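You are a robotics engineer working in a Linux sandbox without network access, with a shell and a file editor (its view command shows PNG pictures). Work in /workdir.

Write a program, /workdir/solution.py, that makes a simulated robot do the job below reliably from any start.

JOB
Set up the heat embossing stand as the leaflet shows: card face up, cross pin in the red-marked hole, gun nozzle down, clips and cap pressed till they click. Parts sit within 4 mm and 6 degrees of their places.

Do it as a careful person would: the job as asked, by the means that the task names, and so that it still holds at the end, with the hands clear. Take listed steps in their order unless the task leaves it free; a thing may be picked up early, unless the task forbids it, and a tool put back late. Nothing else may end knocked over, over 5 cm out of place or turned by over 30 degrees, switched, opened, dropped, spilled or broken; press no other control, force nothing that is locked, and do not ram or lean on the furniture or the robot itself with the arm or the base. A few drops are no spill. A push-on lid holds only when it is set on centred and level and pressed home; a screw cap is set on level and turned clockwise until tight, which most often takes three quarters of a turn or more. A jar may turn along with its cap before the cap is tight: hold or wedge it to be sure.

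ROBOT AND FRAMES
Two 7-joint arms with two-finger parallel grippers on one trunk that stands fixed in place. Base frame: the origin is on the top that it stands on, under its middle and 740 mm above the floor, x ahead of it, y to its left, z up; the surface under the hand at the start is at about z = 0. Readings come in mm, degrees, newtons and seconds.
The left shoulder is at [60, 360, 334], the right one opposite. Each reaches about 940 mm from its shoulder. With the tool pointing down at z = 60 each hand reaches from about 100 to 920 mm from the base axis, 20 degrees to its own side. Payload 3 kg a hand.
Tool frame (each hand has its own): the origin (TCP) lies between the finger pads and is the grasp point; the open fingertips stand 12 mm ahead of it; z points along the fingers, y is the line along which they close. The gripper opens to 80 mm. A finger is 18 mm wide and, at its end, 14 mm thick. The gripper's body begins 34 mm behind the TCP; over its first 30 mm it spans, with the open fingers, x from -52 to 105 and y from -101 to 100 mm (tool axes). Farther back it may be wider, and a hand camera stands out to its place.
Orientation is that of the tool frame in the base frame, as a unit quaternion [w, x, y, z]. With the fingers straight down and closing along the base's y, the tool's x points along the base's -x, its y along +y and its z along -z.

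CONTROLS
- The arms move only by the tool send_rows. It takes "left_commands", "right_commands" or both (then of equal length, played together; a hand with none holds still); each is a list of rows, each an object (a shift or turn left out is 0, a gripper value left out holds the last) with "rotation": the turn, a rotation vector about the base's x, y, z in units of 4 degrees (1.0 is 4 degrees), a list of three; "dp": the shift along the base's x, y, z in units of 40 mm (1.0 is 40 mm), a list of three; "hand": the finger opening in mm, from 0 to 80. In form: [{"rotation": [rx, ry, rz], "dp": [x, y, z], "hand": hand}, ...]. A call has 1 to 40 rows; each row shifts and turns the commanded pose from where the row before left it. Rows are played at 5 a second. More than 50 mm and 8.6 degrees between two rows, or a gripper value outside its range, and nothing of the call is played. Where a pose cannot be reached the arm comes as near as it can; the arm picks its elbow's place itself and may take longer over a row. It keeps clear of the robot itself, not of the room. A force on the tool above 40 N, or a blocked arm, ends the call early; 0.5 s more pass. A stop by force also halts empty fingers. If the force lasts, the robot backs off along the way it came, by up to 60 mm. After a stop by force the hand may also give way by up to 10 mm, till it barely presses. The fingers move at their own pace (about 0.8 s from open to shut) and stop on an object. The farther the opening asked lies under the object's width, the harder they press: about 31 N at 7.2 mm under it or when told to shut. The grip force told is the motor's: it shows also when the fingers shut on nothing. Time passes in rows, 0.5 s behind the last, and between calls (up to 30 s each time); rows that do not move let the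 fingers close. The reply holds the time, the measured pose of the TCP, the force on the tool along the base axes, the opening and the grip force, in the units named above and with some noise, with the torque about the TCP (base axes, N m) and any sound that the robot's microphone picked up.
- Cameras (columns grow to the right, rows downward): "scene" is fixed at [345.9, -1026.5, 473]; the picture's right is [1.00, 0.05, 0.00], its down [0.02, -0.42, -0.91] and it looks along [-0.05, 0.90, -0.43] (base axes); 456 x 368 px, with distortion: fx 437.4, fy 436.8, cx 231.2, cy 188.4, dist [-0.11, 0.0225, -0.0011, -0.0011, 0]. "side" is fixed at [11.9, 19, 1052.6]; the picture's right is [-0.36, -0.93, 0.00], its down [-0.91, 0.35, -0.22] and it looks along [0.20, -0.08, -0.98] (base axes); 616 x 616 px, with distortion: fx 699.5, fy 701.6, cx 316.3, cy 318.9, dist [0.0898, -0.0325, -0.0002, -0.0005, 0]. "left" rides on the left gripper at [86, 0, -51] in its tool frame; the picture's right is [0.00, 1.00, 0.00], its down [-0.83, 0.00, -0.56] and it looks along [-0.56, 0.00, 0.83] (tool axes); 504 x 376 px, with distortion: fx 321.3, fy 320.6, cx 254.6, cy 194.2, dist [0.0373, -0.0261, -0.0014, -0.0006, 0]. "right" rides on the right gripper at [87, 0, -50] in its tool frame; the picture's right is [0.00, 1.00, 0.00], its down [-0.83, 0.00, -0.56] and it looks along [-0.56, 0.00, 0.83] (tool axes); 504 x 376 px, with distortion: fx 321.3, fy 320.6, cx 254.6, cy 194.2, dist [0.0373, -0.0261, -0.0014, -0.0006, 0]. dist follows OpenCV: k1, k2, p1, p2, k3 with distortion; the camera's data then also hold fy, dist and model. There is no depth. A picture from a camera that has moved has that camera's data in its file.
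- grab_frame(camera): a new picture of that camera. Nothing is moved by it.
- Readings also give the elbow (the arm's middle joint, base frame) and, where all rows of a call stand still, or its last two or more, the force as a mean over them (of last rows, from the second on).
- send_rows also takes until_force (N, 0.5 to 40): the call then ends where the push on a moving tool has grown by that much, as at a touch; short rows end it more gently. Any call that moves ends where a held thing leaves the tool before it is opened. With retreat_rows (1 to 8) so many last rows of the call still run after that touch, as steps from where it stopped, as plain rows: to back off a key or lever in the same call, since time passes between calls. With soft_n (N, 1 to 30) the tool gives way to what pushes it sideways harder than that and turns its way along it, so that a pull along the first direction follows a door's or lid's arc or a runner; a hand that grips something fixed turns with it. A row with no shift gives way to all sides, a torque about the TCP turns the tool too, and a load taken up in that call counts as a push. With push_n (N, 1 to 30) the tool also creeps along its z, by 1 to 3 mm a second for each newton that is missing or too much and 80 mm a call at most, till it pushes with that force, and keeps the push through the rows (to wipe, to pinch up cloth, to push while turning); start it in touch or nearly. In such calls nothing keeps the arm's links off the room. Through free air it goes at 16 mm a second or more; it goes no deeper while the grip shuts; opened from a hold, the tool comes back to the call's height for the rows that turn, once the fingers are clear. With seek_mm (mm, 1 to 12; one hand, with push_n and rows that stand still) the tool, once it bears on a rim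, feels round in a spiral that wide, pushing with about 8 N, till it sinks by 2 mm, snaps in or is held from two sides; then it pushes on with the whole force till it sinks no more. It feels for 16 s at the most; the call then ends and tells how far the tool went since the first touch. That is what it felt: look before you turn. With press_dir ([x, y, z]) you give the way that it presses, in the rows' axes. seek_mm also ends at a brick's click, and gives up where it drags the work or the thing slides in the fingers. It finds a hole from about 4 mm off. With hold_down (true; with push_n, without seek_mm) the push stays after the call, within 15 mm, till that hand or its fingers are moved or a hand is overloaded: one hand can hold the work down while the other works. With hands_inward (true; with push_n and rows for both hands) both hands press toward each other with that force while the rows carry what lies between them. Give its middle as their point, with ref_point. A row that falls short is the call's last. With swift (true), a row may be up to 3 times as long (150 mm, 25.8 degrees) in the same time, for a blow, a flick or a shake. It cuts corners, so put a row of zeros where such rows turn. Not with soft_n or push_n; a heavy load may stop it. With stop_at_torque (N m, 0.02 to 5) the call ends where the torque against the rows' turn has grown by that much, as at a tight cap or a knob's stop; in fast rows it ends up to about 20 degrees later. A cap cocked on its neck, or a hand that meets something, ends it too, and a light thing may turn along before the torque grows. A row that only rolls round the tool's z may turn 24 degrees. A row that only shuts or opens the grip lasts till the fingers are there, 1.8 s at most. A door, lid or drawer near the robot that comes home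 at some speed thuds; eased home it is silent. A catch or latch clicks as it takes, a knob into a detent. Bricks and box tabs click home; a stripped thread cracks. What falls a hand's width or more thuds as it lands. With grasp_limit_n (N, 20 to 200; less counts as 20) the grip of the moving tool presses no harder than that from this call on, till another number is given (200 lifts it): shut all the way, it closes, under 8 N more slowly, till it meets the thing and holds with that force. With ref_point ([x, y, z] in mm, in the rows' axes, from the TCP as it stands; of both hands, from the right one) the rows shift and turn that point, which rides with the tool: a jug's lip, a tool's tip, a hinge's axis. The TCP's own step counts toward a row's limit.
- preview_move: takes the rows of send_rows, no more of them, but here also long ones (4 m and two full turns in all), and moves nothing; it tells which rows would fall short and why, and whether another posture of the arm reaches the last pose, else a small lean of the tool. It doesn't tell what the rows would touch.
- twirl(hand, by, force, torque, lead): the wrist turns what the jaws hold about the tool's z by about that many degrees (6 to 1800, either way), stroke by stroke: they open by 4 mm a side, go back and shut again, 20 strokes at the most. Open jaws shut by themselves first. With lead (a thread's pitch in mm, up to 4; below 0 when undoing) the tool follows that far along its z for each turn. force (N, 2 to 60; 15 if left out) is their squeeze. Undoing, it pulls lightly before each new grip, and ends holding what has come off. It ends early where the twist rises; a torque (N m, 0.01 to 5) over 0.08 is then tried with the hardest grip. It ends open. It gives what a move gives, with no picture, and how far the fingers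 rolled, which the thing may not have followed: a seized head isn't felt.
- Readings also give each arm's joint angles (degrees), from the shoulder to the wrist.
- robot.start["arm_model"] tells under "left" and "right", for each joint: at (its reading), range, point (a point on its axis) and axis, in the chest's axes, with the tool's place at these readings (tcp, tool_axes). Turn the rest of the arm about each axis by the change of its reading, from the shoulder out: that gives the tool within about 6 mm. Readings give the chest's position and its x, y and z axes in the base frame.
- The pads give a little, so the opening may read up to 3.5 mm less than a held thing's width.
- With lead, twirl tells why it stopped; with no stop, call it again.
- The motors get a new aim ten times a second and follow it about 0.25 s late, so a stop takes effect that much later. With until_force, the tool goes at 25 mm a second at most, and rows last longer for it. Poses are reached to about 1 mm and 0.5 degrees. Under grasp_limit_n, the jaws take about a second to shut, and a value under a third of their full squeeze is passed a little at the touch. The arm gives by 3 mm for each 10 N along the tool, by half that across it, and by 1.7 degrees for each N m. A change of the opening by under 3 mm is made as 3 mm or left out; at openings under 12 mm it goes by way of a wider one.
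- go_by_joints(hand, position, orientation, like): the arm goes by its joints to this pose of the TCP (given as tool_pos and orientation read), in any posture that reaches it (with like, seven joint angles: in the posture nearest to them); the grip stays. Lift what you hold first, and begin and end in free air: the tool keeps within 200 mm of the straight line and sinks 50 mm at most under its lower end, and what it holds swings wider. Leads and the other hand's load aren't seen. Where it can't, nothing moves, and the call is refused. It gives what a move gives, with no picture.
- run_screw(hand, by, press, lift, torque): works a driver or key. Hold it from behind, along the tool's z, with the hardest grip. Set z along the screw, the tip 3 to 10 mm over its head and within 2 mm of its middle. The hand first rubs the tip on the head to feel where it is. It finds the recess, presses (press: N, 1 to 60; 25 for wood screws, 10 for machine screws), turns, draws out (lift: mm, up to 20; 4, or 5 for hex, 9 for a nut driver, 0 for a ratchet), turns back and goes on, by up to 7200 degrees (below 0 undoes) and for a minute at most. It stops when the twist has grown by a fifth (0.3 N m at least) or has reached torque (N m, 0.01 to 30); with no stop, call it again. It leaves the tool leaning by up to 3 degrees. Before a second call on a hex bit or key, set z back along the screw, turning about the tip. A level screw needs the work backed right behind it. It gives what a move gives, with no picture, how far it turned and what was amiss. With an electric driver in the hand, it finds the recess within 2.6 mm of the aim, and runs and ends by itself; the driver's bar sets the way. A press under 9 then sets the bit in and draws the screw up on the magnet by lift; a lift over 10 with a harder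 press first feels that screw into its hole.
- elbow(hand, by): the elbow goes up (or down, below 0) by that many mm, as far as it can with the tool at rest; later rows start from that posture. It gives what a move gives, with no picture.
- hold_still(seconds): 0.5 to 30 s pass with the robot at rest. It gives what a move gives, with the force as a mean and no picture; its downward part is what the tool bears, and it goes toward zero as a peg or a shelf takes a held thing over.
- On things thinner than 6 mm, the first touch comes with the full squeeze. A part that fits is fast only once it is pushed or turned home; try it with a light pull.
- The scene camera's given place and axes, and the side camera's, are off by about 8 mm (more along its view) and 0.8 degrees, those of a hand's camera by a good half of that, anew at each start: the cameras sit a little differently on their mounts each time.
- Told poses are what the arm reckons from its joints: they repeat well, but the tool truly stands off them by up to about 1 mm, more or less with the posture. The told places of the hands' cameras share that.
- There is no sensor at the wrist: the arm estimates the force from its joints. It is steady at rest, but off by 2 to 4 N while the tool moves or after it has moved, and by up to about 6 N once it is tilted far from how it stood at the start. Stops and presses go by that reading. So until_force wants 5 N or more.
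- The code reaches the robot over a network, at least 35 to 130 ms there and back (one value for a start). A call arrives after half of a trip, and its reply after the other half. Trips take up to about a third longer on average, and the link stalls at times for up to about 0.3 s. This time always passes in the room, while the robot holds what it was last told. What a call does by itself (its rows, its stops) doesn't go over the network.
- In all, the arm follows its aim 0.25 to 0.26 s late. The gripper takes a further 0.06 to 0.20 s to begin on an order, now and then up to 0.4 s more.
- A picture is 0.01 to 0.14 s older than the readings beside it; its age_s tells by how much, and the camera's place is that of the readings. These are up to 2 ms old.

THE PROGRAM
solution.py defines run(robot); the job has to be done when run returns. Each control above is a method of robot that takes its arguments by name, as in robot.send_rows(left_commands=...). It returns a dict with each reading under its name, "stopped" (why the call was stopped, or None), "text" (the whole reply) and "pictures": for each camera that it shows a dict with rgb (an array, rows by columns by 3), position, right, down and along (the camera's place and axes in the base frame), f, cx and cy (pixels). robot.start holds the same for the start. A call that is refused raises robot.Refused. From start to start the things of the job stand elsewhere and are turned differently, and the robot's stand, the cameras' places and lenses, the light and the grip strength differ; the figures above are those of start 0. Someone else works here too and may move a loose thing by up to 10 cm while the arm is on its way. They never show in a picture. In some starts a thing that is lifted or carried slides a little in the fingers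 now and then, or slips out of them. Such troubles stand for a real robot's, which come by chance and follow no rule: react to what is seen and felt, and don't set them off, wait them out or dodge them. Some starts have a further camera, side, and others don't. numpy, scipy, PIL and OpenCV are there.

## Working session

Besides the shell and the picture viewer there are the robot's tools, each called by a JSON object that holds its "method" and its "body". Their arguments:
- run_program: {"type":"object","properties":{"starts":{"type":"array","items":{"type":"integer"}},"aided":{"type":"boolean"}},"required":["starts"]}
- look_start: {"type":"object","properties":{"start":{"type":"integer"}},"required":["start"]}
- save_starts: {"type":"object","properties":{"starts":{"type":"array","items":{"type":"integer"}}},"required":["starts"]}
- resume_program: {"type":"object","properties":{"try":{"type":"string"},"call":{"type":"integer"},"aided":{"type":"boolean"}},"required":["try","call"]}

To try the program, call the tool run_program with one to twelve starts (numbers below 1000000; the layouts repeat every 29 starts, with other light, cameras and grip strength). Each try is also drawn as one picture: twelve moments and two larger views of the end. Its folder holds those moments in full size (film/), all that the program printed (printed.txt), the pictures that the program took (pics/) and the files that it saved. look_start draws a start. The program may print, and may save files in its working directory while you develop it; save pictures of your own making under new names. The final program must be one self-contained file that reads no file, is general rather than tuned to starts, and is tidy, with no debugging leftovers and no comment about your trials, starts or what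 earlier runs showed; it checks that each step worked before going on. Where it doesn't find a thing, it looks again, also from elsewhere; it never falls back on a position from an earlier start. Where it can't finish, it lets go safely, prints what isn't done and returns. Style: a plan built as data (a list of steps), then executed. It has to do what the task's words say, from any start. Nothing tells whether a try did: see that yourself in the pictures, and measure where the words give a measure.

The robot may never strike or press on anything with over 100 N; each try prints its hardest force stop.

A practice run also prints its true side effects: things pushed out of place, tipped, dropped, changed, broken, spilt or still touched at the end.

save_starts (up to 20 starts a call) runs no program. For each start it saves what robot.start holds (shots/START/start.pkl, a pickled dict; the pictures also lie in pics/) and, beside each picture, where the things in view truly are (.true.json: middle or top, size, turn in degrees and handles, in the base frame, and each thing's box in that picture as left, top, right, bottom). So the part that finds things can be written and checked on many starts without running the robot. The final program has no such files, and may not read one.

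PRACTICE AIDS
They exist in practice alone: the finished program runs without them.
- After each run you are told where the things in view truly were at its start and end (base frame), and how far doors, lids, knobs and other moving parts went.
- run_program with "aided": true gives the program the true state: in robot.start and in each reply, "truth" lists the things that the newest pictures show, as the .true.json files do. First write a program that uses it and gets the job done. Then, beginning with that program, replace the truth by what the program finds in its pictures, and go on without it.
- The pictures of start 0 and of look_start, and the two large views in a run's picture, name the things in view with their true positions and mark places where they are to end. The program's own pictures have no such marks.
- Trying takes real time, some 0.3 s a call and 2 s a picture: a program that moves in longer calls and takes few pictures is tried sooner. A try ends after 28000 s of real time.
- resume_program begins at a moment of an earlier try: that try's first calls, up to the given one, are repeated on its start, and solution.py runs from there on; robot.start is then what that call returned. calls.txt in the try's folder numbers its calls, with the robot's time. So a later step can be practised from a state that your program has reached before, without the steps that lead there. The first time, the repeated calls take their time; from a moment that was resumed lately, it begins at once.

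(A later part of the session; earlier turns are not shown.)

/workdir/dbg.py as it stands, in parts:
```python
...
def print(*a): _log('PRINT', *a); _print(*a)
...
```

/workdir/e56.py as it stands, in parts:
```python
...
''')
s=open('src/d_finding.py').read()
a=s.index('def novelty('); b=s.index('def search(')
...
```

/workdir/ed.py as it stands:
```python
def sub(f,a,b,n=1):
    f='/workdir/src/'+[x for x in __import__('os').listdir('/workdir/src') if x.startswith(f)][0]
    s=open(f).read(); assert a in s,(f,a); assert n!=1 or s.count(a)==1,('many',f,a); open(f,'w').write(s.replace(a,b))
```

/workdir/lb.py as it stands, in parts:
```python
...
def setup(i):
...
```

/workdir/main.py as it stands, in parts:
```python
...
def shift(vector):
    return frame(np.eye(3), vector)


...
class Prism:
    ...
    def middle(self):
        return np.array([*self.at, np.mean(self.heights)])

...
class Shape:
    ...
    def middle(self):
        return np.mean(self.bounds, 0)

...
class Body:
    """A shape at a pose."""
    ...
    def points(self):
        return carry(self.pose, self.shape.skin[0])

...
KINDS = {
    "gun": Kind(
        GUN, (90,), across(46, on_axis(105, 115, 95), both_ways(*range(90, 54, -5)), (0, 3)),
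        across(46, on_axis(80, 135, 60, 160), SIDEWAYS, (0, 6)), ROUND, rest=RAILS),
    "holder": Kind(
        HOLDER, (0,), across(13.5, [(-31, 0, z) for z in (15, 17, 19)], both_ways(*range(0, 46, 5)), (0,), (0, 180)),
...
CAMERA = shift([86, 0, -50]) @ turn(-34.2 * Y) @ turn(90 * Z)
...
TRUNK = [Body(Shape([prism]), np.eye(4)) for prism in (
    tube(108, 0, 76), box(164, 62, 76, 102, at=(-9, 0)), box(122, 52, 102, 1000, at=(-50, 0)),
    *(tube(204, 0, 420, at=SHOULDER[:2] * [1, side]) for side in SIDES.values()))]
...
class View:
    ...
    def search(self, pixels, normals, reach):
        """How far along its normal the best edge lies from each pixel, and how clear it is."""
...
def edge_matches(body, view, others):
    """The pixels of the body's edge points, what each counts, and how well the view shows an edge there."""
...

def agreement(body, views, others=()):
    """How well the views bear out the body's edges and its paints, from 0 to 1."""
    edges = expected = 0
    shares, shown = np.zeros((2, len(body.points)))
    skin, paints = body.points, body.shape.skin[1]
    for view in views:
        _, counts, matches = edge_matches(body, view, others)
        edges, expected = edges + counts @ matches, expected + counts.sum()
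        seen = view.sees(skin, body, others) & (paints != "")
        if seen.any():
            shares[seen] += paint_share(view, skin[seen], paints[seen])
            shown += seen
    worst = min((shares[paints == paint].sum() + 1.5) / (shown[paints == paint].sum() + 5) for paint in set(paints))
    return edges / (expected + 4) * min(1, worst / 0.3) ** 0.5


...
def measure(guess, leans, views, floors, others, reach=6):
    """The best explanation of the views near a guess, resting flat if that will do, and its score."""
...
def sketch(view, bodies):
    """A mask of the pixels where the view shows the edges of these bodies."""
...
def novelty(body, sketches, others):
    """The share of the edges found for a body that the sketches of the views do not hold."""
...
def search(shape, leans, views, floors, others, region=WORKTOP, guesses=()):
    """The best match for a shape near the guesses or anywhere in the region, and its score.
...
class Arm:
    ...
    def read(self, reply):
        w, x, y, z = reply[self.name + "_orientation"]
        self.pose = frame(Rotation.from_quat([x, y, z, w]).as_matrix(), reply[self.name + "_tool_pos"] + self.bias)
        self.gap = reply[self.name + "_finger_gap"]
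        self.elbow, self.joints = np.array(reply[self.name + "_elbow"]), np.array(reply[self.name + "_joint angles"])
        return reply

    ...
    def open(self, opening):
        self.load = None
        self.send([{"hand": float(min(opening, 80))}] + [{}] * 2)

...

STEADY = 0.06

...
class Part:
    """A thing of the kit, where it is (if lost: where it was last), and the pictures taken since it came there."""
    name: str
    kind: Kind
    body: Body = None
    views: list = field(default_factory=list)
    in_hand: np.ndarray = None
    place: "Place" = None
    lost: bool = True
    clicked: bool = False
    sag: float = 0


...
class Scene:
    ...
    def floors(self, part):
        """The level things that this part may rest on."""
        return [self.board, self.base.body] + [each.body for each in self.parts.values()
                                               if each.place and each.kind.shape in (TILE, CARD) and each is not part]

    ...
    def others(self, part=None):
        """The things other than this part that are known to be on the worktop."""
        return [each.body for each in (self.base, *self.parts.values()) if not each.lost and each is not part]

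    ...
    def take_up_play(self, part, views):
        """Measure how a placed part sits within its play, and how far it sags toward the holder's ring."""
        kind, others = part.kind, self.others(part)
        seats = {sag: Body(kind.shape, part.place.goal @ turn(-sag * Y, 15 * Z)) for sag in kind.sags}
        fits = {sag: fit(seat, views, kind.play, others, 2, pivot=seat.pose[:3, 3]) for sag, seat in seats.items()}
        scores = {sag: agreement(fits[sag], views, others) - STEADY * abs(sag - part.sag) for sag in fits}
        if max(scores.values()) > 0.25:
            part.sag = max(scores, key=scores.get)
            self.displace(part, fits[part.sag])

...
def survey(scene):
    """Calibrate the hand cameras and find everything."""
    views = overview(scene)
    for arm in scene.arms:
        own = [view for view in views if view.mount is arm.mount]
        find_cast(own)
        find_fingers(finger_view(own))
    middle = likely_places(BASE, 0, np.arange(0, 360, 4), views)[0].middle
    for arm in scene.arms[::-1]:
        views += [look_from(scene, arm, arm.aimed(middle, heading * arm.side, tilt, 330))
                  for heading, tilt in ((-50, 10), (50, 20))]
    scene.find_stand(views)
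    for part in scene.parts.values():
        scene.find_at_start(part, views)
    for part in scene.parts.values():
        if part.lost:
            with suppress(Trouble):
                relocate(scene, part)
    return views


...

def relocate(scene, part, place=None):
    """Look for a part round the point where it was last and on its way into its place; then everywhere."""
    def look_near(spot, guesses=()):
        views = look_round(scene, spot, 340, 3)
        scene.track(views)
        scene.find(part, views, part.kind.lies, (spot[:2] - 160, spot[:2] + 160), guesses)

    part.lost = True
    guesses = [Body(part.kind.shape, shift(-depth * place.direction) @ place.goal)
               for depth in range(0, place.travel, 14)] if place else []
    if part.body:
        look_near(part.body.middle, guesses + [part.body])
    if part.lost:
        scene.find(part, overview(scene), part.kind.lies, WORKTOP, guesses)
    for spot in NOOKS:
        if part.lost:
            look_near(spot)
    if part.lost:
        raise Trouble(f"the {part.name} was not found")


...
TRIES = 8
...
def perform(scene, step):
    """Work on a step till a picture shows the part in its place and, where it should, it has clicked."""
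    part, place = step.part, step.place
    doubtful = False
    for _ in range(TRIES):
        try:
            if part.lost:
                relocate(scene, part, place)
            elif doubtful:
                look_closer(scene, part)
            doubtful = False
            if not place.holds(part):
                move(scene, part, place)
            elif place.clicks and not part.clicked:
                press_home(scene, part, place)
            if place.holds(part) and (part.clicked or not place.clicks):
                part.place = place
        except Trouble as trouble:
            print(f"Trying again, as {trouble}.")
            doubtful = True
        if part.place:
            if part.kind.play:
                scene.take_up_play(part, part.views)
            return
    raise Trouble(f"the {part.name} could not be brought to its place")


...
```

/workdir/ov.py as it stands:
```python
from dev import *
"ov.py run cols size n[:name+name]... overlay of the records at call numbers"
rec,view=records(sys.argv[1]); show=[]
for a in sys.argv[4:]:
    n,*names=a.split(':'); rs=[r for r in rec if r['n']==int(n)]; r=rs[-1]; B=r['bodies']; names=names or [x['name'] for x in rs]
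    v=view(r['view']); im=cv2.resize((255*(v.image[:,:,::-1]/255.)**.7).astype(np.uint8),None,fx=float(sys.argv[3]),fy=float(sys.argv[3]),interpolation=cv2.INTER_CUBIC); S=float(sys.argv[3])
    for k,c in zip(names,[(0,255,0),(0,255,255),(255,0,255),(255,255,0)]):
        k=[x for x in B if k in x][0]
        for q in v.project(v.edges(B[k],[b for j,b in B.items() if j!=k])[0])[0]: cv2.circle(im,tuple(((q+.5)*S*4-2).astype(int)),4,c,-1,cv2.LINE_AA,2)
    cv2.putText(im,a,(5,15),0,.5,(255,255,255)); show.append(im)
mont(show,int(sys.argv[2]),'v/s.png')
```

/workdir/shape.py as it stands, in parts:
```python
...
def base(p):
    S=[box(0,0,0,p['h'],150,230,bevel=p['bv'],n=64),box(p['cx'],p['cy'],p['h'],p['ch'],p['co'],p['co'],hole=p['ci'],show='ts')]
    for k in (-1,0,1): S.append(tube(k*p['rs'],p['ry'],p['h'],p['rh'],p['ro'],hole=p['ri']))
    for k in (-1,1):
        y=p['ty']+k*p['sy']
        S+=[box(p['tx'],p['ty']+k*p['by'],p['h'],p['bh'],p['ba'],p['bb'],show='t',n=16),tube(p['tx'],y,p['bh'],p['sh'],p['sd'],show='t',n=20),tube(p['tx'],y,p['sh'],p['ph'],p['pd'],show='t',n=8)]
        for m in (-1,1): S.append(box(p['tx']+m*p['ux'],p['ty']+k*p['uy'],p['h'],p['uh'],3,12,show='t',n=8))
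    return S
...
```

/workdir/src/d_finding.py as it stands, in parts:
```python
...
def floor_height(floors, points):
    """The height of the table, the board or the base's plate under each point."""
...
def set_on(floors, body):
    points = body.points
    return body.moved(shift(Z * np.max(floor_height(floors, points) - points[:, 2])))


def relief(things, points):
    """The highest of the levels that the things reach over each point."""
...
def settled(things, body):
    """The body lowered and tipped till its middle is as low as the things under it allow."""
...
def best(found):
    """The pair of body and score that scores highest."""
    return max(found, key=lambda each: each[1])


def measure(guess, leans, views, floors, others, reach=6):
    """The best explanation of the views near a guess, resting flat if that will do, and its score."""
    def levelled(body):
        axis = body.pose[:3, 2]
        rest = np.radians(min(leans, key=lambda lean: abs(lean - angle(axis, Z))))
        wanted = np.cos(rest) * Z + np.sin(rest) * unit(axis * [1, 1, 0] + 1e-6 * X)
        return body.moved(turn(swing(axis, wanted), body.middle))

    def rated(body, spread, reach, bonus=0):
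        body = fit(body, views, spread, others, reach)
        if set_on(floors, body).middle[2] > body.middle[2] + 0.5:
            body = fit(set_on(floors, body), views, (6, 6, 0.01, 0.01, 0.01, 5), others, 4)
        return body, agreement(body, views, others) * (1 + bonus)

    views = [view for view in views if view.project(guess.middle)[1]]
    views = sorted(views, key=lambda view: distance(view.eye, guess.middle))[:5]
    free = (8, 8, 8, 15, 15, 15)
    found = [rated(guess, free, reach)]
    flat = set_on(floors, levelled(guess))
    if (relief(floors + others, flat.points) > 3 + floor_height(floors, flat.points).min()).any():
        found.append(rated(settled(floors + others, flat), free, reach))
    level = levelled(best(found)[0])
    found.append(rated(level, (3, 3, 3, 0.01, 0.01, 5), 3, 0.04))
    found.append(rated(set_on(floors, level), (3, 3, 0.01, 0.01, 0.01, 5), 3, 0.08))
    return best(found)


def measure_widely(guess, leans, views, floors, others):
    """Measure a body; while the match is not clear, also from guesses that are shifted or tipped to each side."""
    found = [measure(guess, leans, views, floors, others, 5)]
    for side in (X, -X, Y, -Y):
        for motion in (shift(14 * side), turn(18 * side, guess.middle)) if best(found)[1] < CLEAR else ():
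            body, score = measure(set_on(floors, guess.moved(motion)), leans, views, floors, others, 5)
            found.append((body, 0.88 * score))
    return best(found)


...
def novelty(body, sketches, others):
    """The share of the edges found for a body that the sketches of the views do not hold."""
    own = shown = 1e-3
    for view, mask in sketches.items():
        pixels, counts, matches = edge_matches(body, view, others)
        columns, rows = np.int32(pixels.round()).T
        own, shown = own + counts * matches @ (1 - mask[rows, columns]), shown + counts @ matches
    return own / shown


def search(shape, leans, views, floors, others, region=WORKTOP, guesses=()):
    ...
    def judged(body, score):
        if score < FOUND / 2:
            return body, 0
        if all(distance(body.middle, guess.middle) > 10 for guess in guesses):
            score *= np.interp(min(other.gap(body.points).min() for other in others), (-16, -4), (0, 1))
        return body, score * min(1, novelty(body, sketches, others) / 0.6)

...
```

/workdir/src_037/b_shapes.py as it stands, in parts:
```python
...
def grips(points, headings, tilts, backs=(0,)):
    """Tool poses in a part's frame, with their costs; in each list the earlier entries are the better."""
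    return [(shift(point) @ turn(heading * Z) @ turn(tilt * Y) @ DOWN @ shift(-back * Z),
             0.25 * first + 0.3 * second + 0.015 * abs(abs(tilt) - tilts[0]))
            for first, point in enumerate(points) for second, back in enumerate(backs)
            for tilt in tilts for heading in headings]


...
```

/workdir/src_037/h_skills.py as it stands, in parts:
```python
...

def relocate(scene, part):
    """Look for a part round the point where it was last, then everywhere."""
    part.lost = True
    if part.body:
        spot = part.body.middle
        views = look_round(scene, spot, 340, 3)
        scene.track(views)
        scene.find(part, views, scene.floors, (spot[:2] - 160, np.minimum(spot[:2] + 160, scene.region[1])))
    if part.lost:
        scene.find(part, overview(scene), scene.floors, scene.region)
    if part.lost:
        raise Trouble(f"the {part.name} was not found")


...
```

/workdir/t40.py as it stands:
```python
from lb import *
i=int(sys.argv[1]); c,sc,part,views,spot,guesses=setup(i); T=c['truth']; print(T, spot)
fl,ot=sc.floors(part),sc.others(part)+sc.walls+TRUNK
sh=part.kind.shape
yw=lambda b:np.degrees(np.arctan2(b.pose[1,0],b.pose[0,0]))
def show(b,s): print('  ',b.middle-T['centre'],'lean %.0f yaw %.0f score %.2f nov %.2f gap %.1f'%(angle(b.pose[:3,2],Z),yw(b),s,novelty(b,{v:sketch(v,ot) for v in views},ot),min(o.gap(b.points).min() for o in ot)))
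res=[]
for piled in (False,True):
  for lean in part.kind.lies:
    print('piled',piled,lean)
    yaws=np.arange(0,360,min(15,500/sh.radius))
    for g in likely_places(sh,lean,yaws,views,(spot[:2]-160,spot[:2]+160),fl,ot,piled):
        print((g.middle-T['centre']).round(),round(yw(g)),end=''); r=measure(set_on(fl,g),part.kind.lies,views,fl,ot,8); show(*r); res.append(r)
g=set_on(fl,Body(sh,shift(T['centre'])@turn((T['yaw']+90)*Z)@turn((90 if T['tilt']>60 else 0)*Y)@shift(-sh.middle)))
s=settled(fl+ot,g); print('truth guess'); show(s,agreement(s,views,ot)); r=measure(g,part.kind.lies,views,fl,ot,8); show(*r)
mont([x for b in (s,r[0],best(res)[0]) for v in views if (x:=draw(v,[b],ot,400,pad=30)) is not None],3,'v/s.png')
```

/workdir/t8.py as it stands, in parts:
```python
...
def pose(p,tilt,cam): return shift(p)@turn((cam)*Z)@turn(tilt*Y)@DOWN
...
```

```bash
cd /workdir; python3 - <<'EOF'
import glob,re,collections
C=collections.Counter()
for d in sorted(glob.glob('runs/04[79]_start*')+glob.glob('runs/05*_start*')):
    seq=[]
    for l in open(d+'/log.txt'):
        m=re.search(r'track base.*column e\[(.*?)\] lean ([\d.]+)/(\d+)',l)
        if m and 'holder' not in l: seq.append((m[2],m[3]))
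    for s in seq: C[s]+=1
    if any(abs(float(a)-int(b))>0.9 for a,b in seq): print(d,seq)
print(C)
EOF
grep -n "column" runs/051_start136/log.txt | cut -c1-190 | head -20
```

```text
runs/047_start100 [('0.0', '0'), ('0.0', '0'), ('0.0', '0'), ('0.0', '0'), ('0.0', '1')]
runs/047_start110 [('0.0', '0'), ('0.0', '0'), ('0.0', '0'), ('0.0', '0'), ('0.0', '0'), ('0.0', '1')]
runs/047_start111 [('0.0', '0'), ('0.0', '0'), ('0.0', '0'), ('0.0', '0'), ('0.0', '1')]
runs/047_start112 [('0.0', '0'), ('0.0', '0'), ('0.0', '0'), ('0.0', '0'), ('0.0', '1')]
runs/049_start107 [('0.0', '0'), ('0.0', '0'), ('0.0', '0'), ('0.0', '0'), ('0.0', '0'), ('0.0', '0'), ('0.0', '1')]
runs/049_start111 [('0.0', '0'), ('0.0', '0'), ('0.0', '0'), ('0.0', '0'), ('0.0', '1')]
runs/049_start119 [('0.0', '0'), ('0.0', '0'), ('0.0', '0'), ('1.2', '0'), ('1.2', '2')]
runs/050_start116 [('0.0', '0'), ('0.0', '0'), ('0.0', '0'), ('0.0', '0'), ('0.6', '2')]
runs/050_start130 [('0.0', '0'), ('0.0', '0'), ('0.0', '0'), ('0.0', '0'), ('0.0', '0'), ('0.0', '1')]
runs/051_start136 [('0.0', '0'), ('0.0', '0'), ('0.0', '0'), ('0.0', '0'), ('1.2', '0'), ('1.2', '0'), ('1.2', '0'), ('0.0', '0'), ('0.0', '0')]
Counter({('0.0', '0'): 215, ('0.1', '0'): 12, ('0.6', '1'): 12, ('0.0', '1'): 7, ('0.6', '0'): 7, ('1.2', '2'): 5, ('1.2', '1'): 4, ('1.2', '0'): 4, ('1.8', '2'): 3, ('1.8', '1'): 1, ('0.6', '2'): 1})
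5:[54 54] find column e[-0.5 0.3 -0.2] lean 0.0/0 yaw -0.2/-90
115:[306 402] leg column right [439. 135. 145.] tilt 0 cam -90 -> [428. -14. 159.] tilt 0 cam -90 0.1s
116:[314 413] refine column e[-0.4 0.4 -0.2] lean 0.0/0 yaw 0.2/-90 0.60 13
117:[314 413] leg column right [440. 135. 145.] tilt 0 cam -90 -> [428. -14. 159.] tilt 0 cam -90 0.1s
119:[325 425] load column e[-0.3 0.2 -0.7] lean 0.1/0 yaw 0.4/-90 0.91
124:[333 438] confirm ok column e[-0.1 0.2 -0.5] lean 0.8/0 yaw 0.3/-90 0.86
132:[359 475] track base e[-0.1 0.6 -0.5] lean 0.0/0 yaw -0.4/-90 0.49 | column e[0.3 0.1 -0.2] lean 0.0/0 yaw -0.3/-90 0.00 |
139:[376 493] track base e[0.5 0.7 -0.8] lean 0.0/0 yaw -0.1/-90 0.74 | column e[0.6 1.1 -0.5] lean 0.0/0 yaw -0.1/-90 0.79 |
143:[385 508] track base e[0.5 0.4 -0.7] lean 0.0/0 yaw -0.1/-90 0.66 | column e[0.7 0.8 -0.4] lean 0.0/0 yaw -0.1/-90 0.57 |
153:[416 548] track base e[-0.8 -0.2 -0.3] lean 0.0/0 yaw 0.1/-90 0.58 | column e[-1.1 -0.3 -0. ] lean 0.0/0 yaw 0.1/-90 0.64 |
160:[433 567] track base e[-0.6 -0.5 -0.9] lean 0.0/0 yaw 0.1/-90 0.62 | column e[-2.1 -0.5 -0.6] lean 1.2/0 yaw 0.1/-90 0.62 |
169:[445 592] track base e[-0.6 -0.6 -0.9] lean 0.0/0 yaw 0.1/-90 0.64 | column e[-1.9 -0.4 -0.6] lean 1.2/0 yaw -0.0/-90 0.70 |
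174:[465 624] track base e[-0.3 -0.3 -0.8] lean 0.0/0 yaw -0.1/-90 0.45 | column e[-1.5 -0.2 -0.5] lean 1.2/0 yaw -0.2/-90 0.00 |
181:[481 644] track base e[0.3 0.1 -0.6] lean 0.0/0 yaw 0.3/-90 0.71 | column e[0.4 0.7 -0.3] lean 0.0/0 yaw 0.3/-90 0.87 |
185:[487 659] track base e[0.8 0.2 -0.4] lean 0.0/0 yaw 0.1/-90 0.63 | column e[1.1 0.6 -0.1] lean 0.0/0 yaw 0.2/-90 0.74 |
192:[506 688] track base e[0. 0.1 -0.8] lean 0.0/0 yaw 0.0/-90 0.45 | holder e[-1. -0.5 -0.7] lean 1.9/2 yaw 0.3/-90 0.82 | column e[0.4 0.1 -0.5] lean 0.6/0 yaw 0.2/-90 0.71 |
199:[514 700] track base e[-0.4 0.1 -0.9] lean 0.0/0 yaw -0.0/-90 0.51 | holder e[-1.4 -0.4 -1.2] lean 2.6/3 yaw 0.1/-90 0.83 | column e[-0.9 -0.1 -0.6] lean 1.2/1 yaw 0.2/-90 0.71 |
204:[527 716] track base e[-0.6 0.4 -0.8] lean 0.0/0 yaw -0.1/-90 0.49 | holder e[-0.9 -0.3 -0.4] lean 3.0/3 yaw 0.3/-90 0.82 | column e[-0. 0.3 -0.5] lean 1.8/2 yaw 0.3/-90 0.73 |
211:[544 735] track base e[-0.6 0.4 -0.6] lean 0.0/0 yaw -0.1/-90 0.00 | holder e[-0.9 -0.3 -0.3] lean 3.0/3 yaw 0.3/-90 0.00 | column e[-0. 0.3 -0.3] lean 1.8/2 yaw 0.3/-90 0.00 |
214:[551 749] track base e[-0.3 0.4 -0.7] lean 0.0/0 yaw -0.1/-90 0.61 | holder e[-1.4 0.1 -0.3] lean 3.0/4 yaw 0.0/-90 0.76 | column e[-0.4 0.1 -0.4] lean 1.8/2 yaw 0.0/-90 0.62 |
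```

```bash
cd /workdir; python3 ov.py 051_start136 2 2 433:holder+column+pin 445:holder+column+pin; python3 t40.py 99 | cut -c1-130 | tail -5; cp v/s.png v/t.png; python3 ov.py 051_start136 2 2 433:holder+column+pin 445:holder+column+pin
```

```text
[ -47. -116.  -23.] 180   [ -42.88 -112.25  -23.8 ] lean 0 yaw -180 score 0.32 nov 0.25 gap -1.9
[ -47. -116.  -23.] -120   [ -40.61 -111.67  -53.73] lean 8 yaw -120 score 0.25 nov 0.00 gap -11.6
truth guess
   [  0.    -0.   -48.73] lean 90 yaw 108 score 0.10 nov 0.47 gap -9.1
   [  1.23  -1.24 -51.3 ] lean 90 yaw 26 score 0.16 nov 0.44 gap -9.5Traceback (most recent call last):
  File "/workdir/ov.py", line 8, in <module>
    k=[x for x in B if k in x][0]
      ~~~~~~~~~~~~~~~~~~~~~~~~^^^
IndexError: list index out of range
Traceback (most recent call last):
  File "/workdir/ov.py", line 8, in <module>
    k=[x for x in B if k in x][0]
      ~~~~~~~~~~~~~~~~~~~~~~~~^^^
IndexError: list index out of range
```

View /workdir/v/s.png

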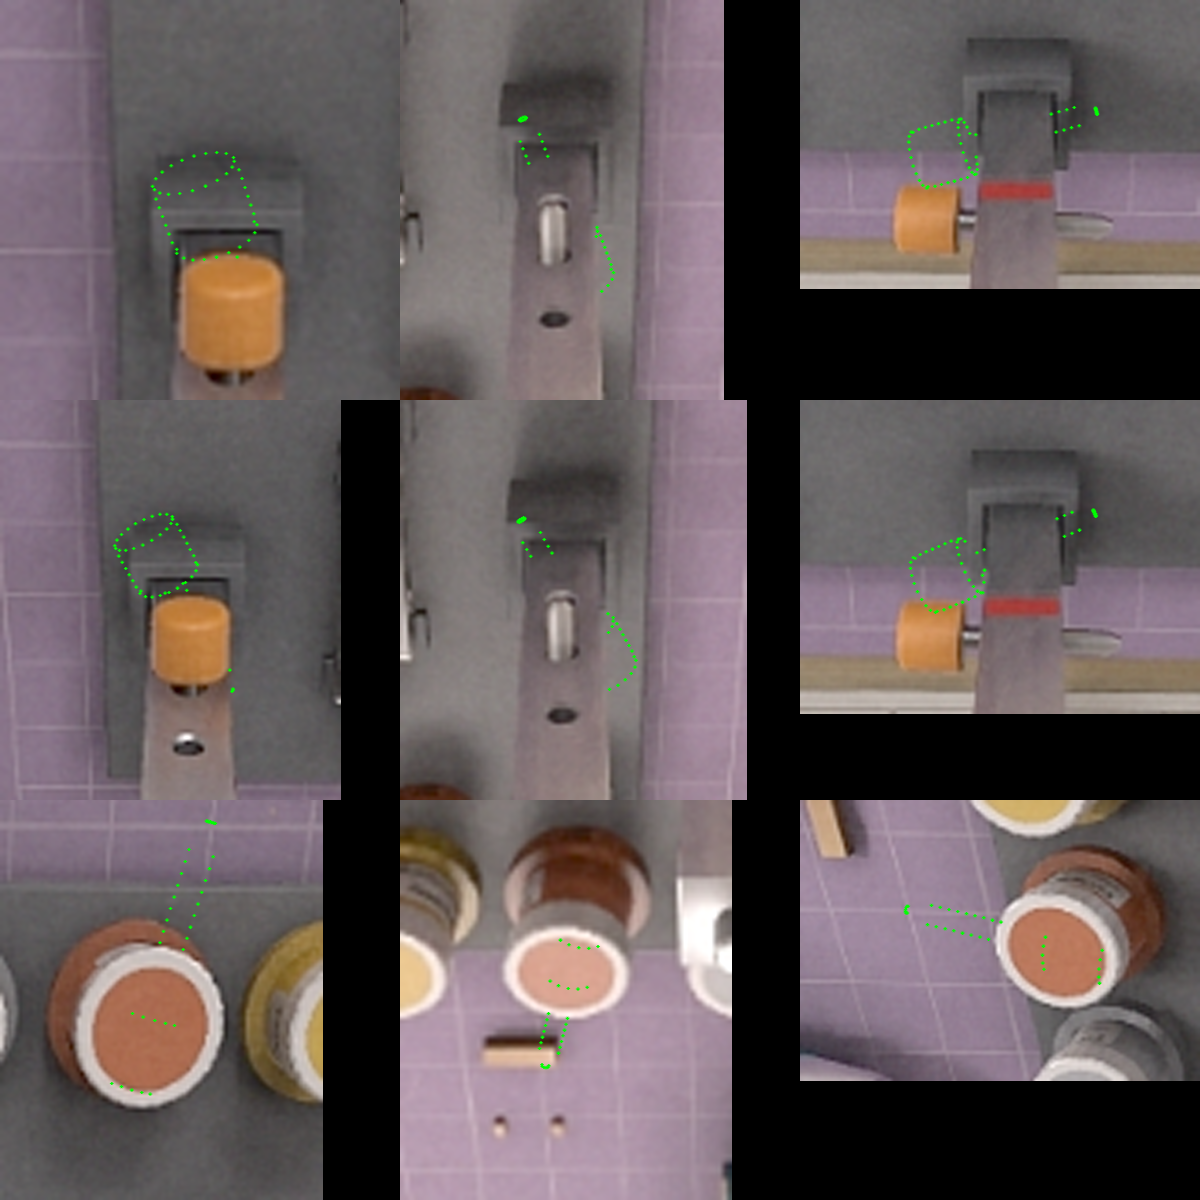

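```bash
cd /workdir; export OMP_NUM_THREADS=1 OPENBLAS_NUM_THREADS=1; python3 ov.py 051_start136 2 2 433:holder:column:pin 445:holder:column:pin; python3 - <<'EOF'
from lb import *
for i in (95,97,98,99,100):
    c,sc,part,views,spot,guesses=setup(i); T=c['truth']; fl,ot=sc.floors(part),sc.others(part)+sc.walls+TRUNK
    sk={v:sketch(v,ot) for v in views}
    b,s=measure(guesses[0],part.kind.lies,views,fl,ot,8)
    print(i,guesses[0].middle-T['centre'],b.middle-T['centre'],'%.2f'%s,[round(agreement(b,[v],ot),2) for v in views],'nov %.2f'%novelty(b,sk,ot), [ (lambda p,c,m:round(c@m/max(1,c.sum()),2))(*edge_matches(b,v,ot)) for v in views])
EOF
```

```text
95 [-0.51 -2.75 -1.08] [-0.33 -0.14 -2.42] 0.81 [np.float64(0.75), np.float64(0.65), np.float64(0.74)] nov 0.57 [np.float64(0.83), np.float64(0.8), np.float64(0.8)]
97 [ 0.09 -2.22 -1.14] [ 0.23 -0.16 -1.02] 0.74 [np.float64(0.69), np.float64(0.63), np.float64(0.65)] nov 0.63 [np.float64(0.86), np.float64(0.8), np.float64(0.7)]
98 [-0.18 -2.46 -1.66] [ 0.11 -0.48 -1.15] 0.74 [np.float64(0.68), np.float64(0.61), np.float64(0.66)] nov 0.80 [np.float64(0.77), np.float64(0.85), np.float64(0.71)]
99 [ 0.77 -1.65 -1.01] [ 0.23  0.59 -1.23] 0.80 [np.float64(0.79), np.float64(0.68), np.float64(0.73)] nov 0.60 [np.float64(0.88), np.float64(0.86), np.float64(0.79)]
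100 [ 0.51 -1.42 -0.58] [ 0.51 -1.42 -0.58] 0.00 [np.float64(0.0), np.float64(0.0), np.float64(0.0)] nov 1.00 [np.float64(0.0), np.float64(0.0), np.float64(0.0)]
```

View /workdir/v/s.png

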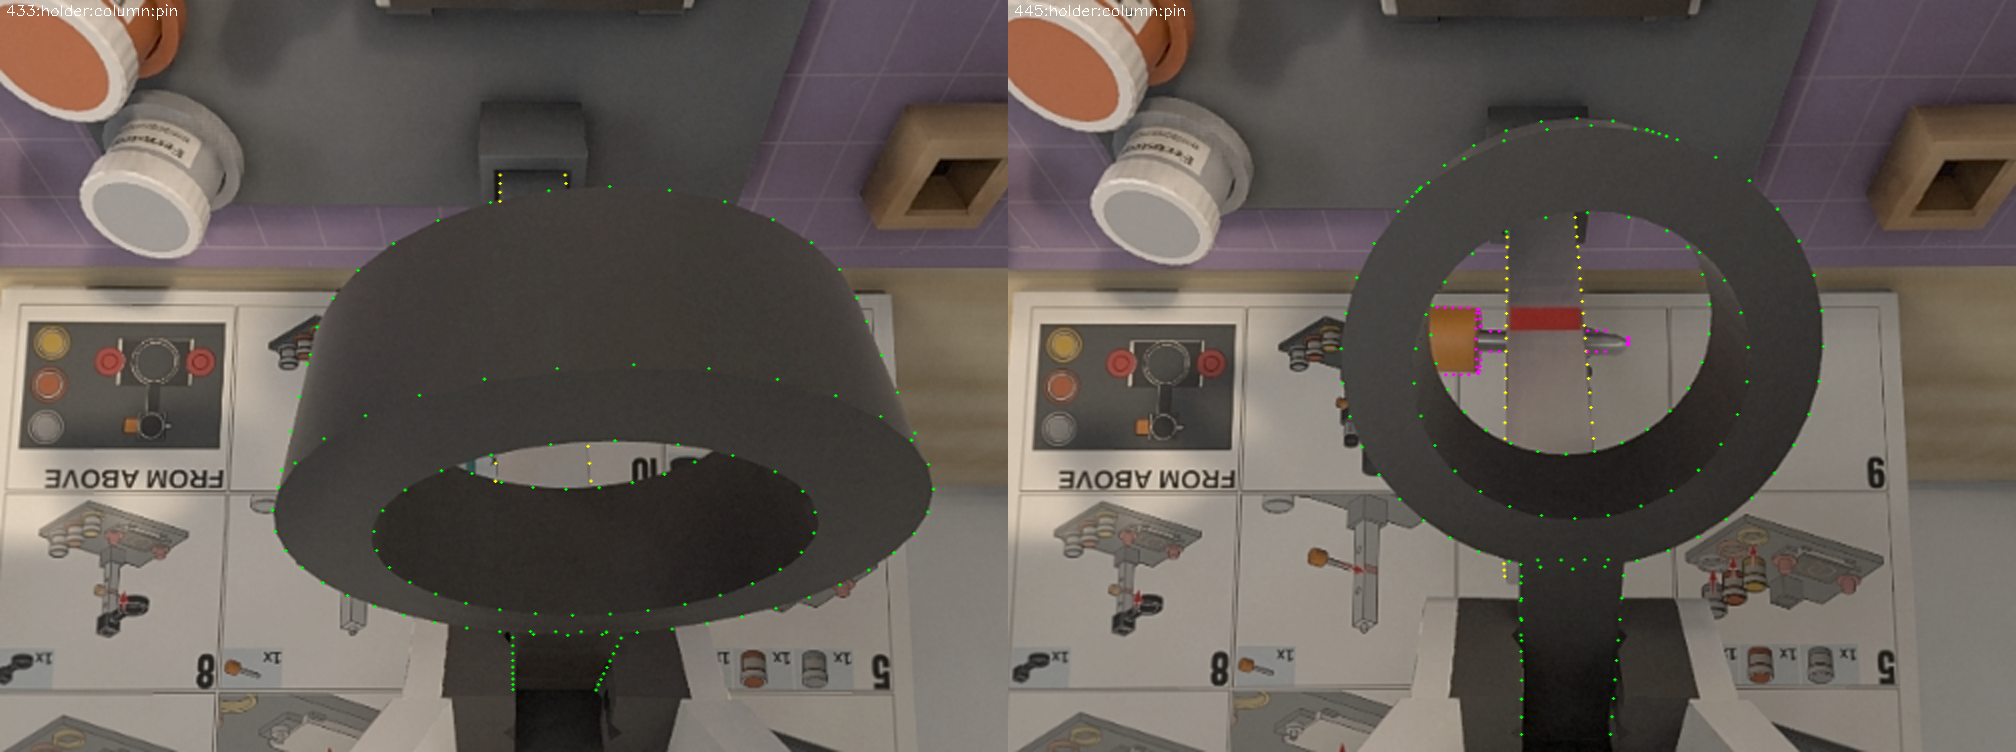

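```bash
cd /workdir; cat > e59.py <<'EOF'
from ed import sub
sub('c','''def agreement(body, views, others=()):
    """How well the views bear out the body's edges and its paints, from 0 to 1."""
''','''def agreement(body, views, others=(), doubt=4):
    """How well the views bear out the body's edges and paints, from 0 to 1; doubt is a count of unmatched points."""
''')
sub('c','(expected + 4)','(expected + doubt)')
sub('f','agreement(fits[sag], views, others) - STEADY','agreement(fits[sag], views, others, 25) - STEADY')
sub('f','STEADY = 0.06','STEADY = 0.05')
s=open('src/d_finding.py').read()
a=s.index('    found = [rated(guess, free, reach)]'); b=s.index('def measure_widely')
s=s[:a]+'''    found = [rated(guess, free, reach)]
    flat = set_on(floors, levelled(guess))
    low = guess.middle[2] < flat.middle[2] + 25
    if low and (relief(floors + others, flat.points) > 3 + floor_height(floors, flat.points).min()).any():
        found.append(rated(settled(floors + others, flat), free, reach))
    level = levelled(best(found)[0])
    found.append(rated(level, (3, 3, 3, 0.01, 0.01, 5), 3, 0.04))
    if low:
        found.append(rated(set_on(floors, level), (3, 3, 0.01, 0.01, 0.01, 5), 3, 0.08))
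    return best(found)


'''+s[b:]
open('src/d_finding.py','w').write(s)
sub('d','''    """The share of the edges found for a body that the sketches of the views do not hold."""
    own = shown = 1e-3
''','''    """How far the edges found for a body are enough and its own, not those in the sketches, from 0 to 1."""
    own = shown = 0
''')
sub('d','return own / shown','return min(1, own / (0.5 * shown + 15))')
sub('d','score * min(1, novelty(body, sketches, others) / 0.6)','score * novelty(body, sketches, others)')
sub('f','''    """A thing of the kit, where it is (if lost: where it was last), and the pictures taken since it came there."""
''','''    """A thing of the kit, where it is (if lost: where it was last), and the pictures taken since it came there.

    Its aim is the place that it has been sent to; that becomes its place once it is seen there.
    """
''')
sub('f','''    place: "Place" = None
''','''    aim: "Place" = None
    place: "Place" = None
''')
sub('h','def relocate(scene, part, place=None):','def relocate(scene, part):')
sub('h','''    part.lost = True
    guesses = [Body(part.kind.shape, shift(-depth * place.direction) @ place.goal)
               for depth in range(0, place.travel, 14)] if place else []
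''','''    part.lost, aim = True, part.aim
    guesses = [Body(part.kind.shape, shift(-depth * aim.direction) @ aim.goal)
               for depth in range(0, aim.travel, 14)] if aim else []
''')
sub('i','relocate(scene, part, place)','relocate(scene, part)')
sub('i','''    doubtful = False
    for _ in range(TRIES):''','''    part.aim, doubtful = place, False
    for _ in range(TRIES):''')
EOF
python3 e59.py; python3 - <<'EOF'
from pl import *
k=KINDS['holder']
for g in k.grips[:4]: print(g.pose[:3,3],(g.pose@CAMERA)[:3,3],g.cost)
EOF
```

```text
[-31.   0.  15.] [-117.    0.   65.] 0.0
[-31.   0.  15.] [55. -0. 65.] 0.0
[-31.   0.  15.] [-112.31    0.     72.31] 0.075
[-31.   0.  15.] [50.31 -0.   72.31] 0.075
```

```bash
cd /workdir && wc -l src/*.py && cat src/b_shapes.py
```

```text
  312 src/a_geometry.py
  189 src/b_shapes.py
  295 src/c_vision.py
  214 src/d_finding.py
  223 src/e_arm.py
  199 src/f_scene.py
  223 src/g_planning.py
  350 src/h_skills.py
  109 src/i_plan.py
 2114 total
# ---------------------------------------------------------------- the kit

PLATE = 14
RINGS = [(-50, -86), (0, -86), (50, -86)]
SEAT = (-28, 35)
STUDS = [(-28, -18), (-28, 88)]
SOCKET = (48, 35)
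HOLES = [62, 87, 112]
POWDERS = ["gold", "copper", "silver"]
HOLDER_REACH = 76

BASE = Shape(
    [box(149.6, 229.2, 0, PLATE, "slate", bevel=0.8),
     box(32.6, 32.6, PLATE, 43, "slate", at=SOCKET, bore=20.8, edges="top side")]
    + [tube(42, PLATE, 21.8, at=ring, bore=33) for ring in RINGS]
    + [prism for stud in STUDS for prism in (
        box(39.7, 15.7, PLATE, 19, at=stud, edges="top"),
        tube(16, 19, 25, at=stud, edges="top"),
        tube(5.8, 25, 32, at=stud, edges="top"))]
    + [box(3, 12, PLATE, 17, at=(SEAT[0] + x, SEAT[1] + y), edges="top")
       for x in (-30.6, 30.6) for y in (-36, 36)])
TILE = Shape([box(56, 88, 0, 8, "white", bevel=0.8)])
CARD = Shape([box(54, 80, 0, 3, "black")], [hexagon((0, y, 3), radius) for y in (-9, 9) for radius in (15.75, 17.05)])
CLIP = Shape([tube(34.2, 0, 3, "red", bevel=0.6), tube(18, 3, 18, "red", bevel=2.2, edges="top side")])
POTS = {powder: Shape([tube(32, 0, 27, powder, bevel=1.2, edges="foot side"),
                       tube(34.2, 27, 37.4, "white", bevel=0.8),
                       tube(26.8, 37, 37.6, powder, edges="top")]) for powder in POWDERS}
COLUMN = Shape([box(19.8, 19.8, 0, 150, "steel"), tube(8, 150, 157.6, "steel", edges="top side")])
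PIN = Shape([tube(18, 0, 16, "orange", bevel=0.95), tube(5.6, 16, 53, "steel", edges="side"),
             tube(5.6, 53, 56, top=2, edges="top")])
HOLDER = Shape([box(30.5, 30.5, 0, 32, "black", bore=20.6),
                box(36, 13.5, 0, 15.8, "black", at=(-32.5, 0), edges="top foot"),
                tube(54, 0, 15.8, "black", at=(-HOLDER_REACH, 0), bore=37.8)])
CAP = Shape([tube(28, 0, 8, "black", bevel=1.2, edges="foot"), tube(28, 2, 16, "black", bevel=3, edges="top side")])
GUN = Shape([tube(19, 0, 26, "steel", top=33.5, edges="foot side"),
             tube(37, 26, 44, "teal", edges="foot side"), tube(46, 44, 150, "teal"),
             tube(46, 150, 190, "black", bevel=7, edges="top side")])
BOARD = Shape([box(330, 780, 0, 9, "purple", edges="top")])
LEAFLET_FOOT = Shape([box(15, 420, 0, 1, "wood", at=(-7.5, 0)), box(15, 420, 0, 1, "white", at=(7.5, 0))])
LEAFLET = Shape([box(315, 440, -60, 4, at=(150, 0))])
LEAFLET_SLOPE = 61

BLOCK = Shape([box(37, 37, 0, 22, "wood", bore=22)])
CHOCKS = Shape([box(6, 28, 0, 3, at=(11, 0)), box(10, 22, 0, 6.5, at=(44, 0))])
RAILS = Shape([box(150, 56, 0, 7, at=(115, 0))])
RIBS = Shape([box(46, 72, 0, 6)])

# ---------------------------------------------------------------- how the parts are gripped

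DOWN = turn(180 * Y)
ROUND = range(0, 360, 10)


@dataclass(eq=False)
class Grip:
    """A tool pose in a part's frame, the part's width between the fingers there, and what it costs."""
    pose: np.ndarray
    width: float
    cost: float

    @cached_property
    def in_hand(self):
        return inverse(self.pose)


def across(width, points, tilts, backs=(0,), headings=(0,), cost=0):
    """Grips that close across a part's z, tilted from it and drawn back; earlier entries of a list are better."""
    return [Grip(shift(point) @ turn(heading * Z) @ turn(tilt * Y) @ DOWN @ shift(-back * Z), width,
                 cost + 0.25 * first + 0.3 * second + 0.015 * abs(abs(tilt) - tilts[0]))
            for first, point in enumerate(points) for second, back in enumerate(backs)
            for tilt in tilts for heading in headings]


def end_to_end(length, backs=(0,)):
    """Grips that close on the two ends of a round part."""
    return [Grip(shift(length / 2 * Z) @ turn(roll * X) @ shift(-back * Z), length, 1 + 0.3 * rank)
            for rank, back in enumerate(backs) for roll in (90, -90)]


def both_ways(*tilts):
    return [sign * tilt for tilt in tilts for sign in (1, -1)[:1 + (tilt != 0)]]


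def on_axis(*heights):
    return [(0, 0, height) for height in heights]


@dataclass(eq=False)
class Kind:
    """A sort of part.

    It is laid out at one of its leans, perhaps on a rest, and looks the same after any of its spins.
    Dropped, it may also lie at one of its falls; let go at one of its tips, it settles upright.
    Its spare grips get it out of tight spots. In the stand it may have play and sag.
    """
    shape: Shape
    leans: tuple
    grips: list
    spares: list = ()
    spins: tuple = (0,)
    falls: tuple = ()
    tips: tuple = ()
    squeeze: float = 200
    dig: float = 0
    rest: Shape = None
    play: tuple = None
    sags: tuple = (0,)

    @property
    def lies(self):
        return self.leans + self.falls


SQUARE = range(0, 360, 90)
SIDEWAYS = both_ways(90, 78, 102, 66, 114, 54, 126)
KINDS = {
    "gun": Kind(
        GUN, (90,), across(46, on_axis(105, 115, 95), both_ways(*range(90, 54, -5)), (0, 3)),
        across(46, on_axis(80, 135, 60, 160), SIDEWAYS, (0, 6)), ROUND, rest=RAILS),
    "holder": Kind(
        HOLDER, (0,), across(13.5, [(-31, 0, z) for z in (15, 17, 19)], both_ways(*range(0, 46, 5)), (0,), (0, 180)),
        across(30.5, on_axis(28, 35), both_ways(0, 15, 30, 45), (0,), SQUARE)
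        + across(54, [(-HOLDER_REACH, 0, z) for z in (16, 20)], both_ways(0, 20, 40), (0,), range(0, 360, 20)),
        play=(0.5, 0.5, 0.5, 0.7, 1.5, 2)),
    "card": Kind(
        CARD, (0,), [grip for tilt, back in ((0, 0), (12, 1.7), (24, 2.8)) for grip in across(
            54, [(0, y, 13.1) for y in both_ways(0, 12, 23, 33)], both_ways(tilt), (back,), (90, 270), tilt / 25)],
        squeeze=20, dig=2.6, rest=RIBS),
    "tile": Kind(
        TILE, (0,), across(56, [(0, y, 13.7) for y in both_ways(0, 10, 18, 27, 34)], both_ways(*range(0, 49, 8)),
                           (0, 1, 2, 3.5), (90, 270)), spins=(0, 180)),
    "column": Kind(
        COLUMN, (0, 90), across(20, on_axis(136), both_ways(*range(0, 91, 10)), (0,), SQUARE),
        across(20, on_axis(136, 110, 80, 50, 20), SIDEWAYS + both_ways(44), (4, 7), SQUARE),
        rest=BLOCK, play=(0.6, 0.6, 0.01, 0.01, 0.01, 1.5), sags=(0, 0.6, 1.2, 1.8, 2.4)),
    "pin": Kind(
        PIN, (90,), across(18, on_axis(8, 6), [130, 137, 123, 116, 90, -90], (5, 6.5, 8, 9.5)),
        across(18, on_axis(8, 3, 13), SIDEWAYS, (7, 10)) + across(5.6, on_axis(27, 37, 47), SIDEWAYS, (4, 6), cost=1)
        + end_to_end(56, (4, 6)), range(0, 360, 5), (0,), rest=CHOCKS),
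    "clip": Kind(
        CLIP, (0,), across(18, on_axis(17, 19, 21), both_ways(*range(0, 61, 10))),
        across(18, on_axis(15, 13), both_ways(*range(0, 70, 4)), (5, 8))
        + across(34, on_axis(1.5), both_ways(*range(60, 181, 10)), (2, 6), cost=1), ROUND, (120, 180), (30, 48)),
    **{powder + " pot": Kind(
        POTS[powder], (0, 88), across(34, on_axis(31), both_ways(*range(0, 85, 6))),
        across(32, on_axis(14, 7), SIDEWAYS + both_ways(138, 150), (0, 6)) + end_to_end(37.6, (0, 8)),
        ROUND, (180,)) for powder in POWDERS},
    "cap": Kind(
        CAP, (0,), across(28, on_axis(14.5, 16.5, 18.5), both_ways(*range(0, 61, 10))),
        across(28, on_axis(10, 13), both_ways(*range(0, 70, 4)), (6, 9))
        + across(28, on_axis(5), both_ways(*range(70, 181, 10)), (3, 7)), ROUND, (90, 180), (30,))}

# ---------------------------------------------------------------- the robot and its room

SIDES = {"left": 1, "right": -1}
SHOULDER = np.array([60, 360, 334])
PARKED_JOINTS = [0, 0, 0, 100, 0, 80, 0]
CAMERA = shift([86, 0, -50]) @ turn(-34.2 * Y) @ turn(90 * Z)
FINGERTIP = 12
FOREARM = np.array([145, 110, 80, 60])
PAD_CORNER = np.array([9.0, 9.35, 10.0])


def fingers(gap):
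    """Both fingers in the tool frame."""
    return Shape([box(length, width, low, high, at=(0, side * (gap / 2 + out)))
                  for side in (1, -1) for length, width, out, low, high in (
                      (18, 14, 7, -7, FINGERTIP), (19, 13, 13.5, -20, -7), (21, 16, 18, -36, -20))])


PALM = Shape([box(48, 204, -60, -35), box(66, 204, -110, -60), box(28, 34, -86, -46, at=(-39, 0)),
              box(38, 28, -88, -48, at=(89, 0)), box(40, 20, -115, -74, at=(52, 0))])
WRIST = tube(110, -270, -110)
TABLE, *WALLS = [Body(Shape([prism]), np.eye(4)) for prism in (
    box(3000, 3000, -500, 0), box(1000, 3000, 0, 1000, at=(1245, 0)), box(3000, 1000, 0, 1000, at=(0, 1095)))]
TRUNK = [Body(Shape([prism]), np.eye(4)) for prism in (
    tube(108, 0, 76), box(164, 62, 76, 102, at=(-9, 0)), box(122, 52, 102, 1000, at=(-50, 0)),
    *(tube(204, 0, 420, at=SHOULDER[:2] * [1, side]) for side in SIDES.values()))]


@cache
def hand_points(gap):
    """Points on the hand in the tool frame, and the room that each one needs."""
    tips = np.vstack([points for prism in fingers(gap).prisms for points in (prism.skin(7), prism.corners)])
    palm = np.vstack([prism.skin(14) for prism in PALM.prisms])
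    palm, wrist = palm[(palm[:, 2] > -90) & (PALM.gap(palm) > -1)], WRIST.skin(30)
    return (np.vstack([tips, palm, wrist]),
            np.r_[np.interp(tips[:, 2], (-20, FINGERTIP), (3, 1)), [6] * len(palm), [12] * len(wrist)])
```

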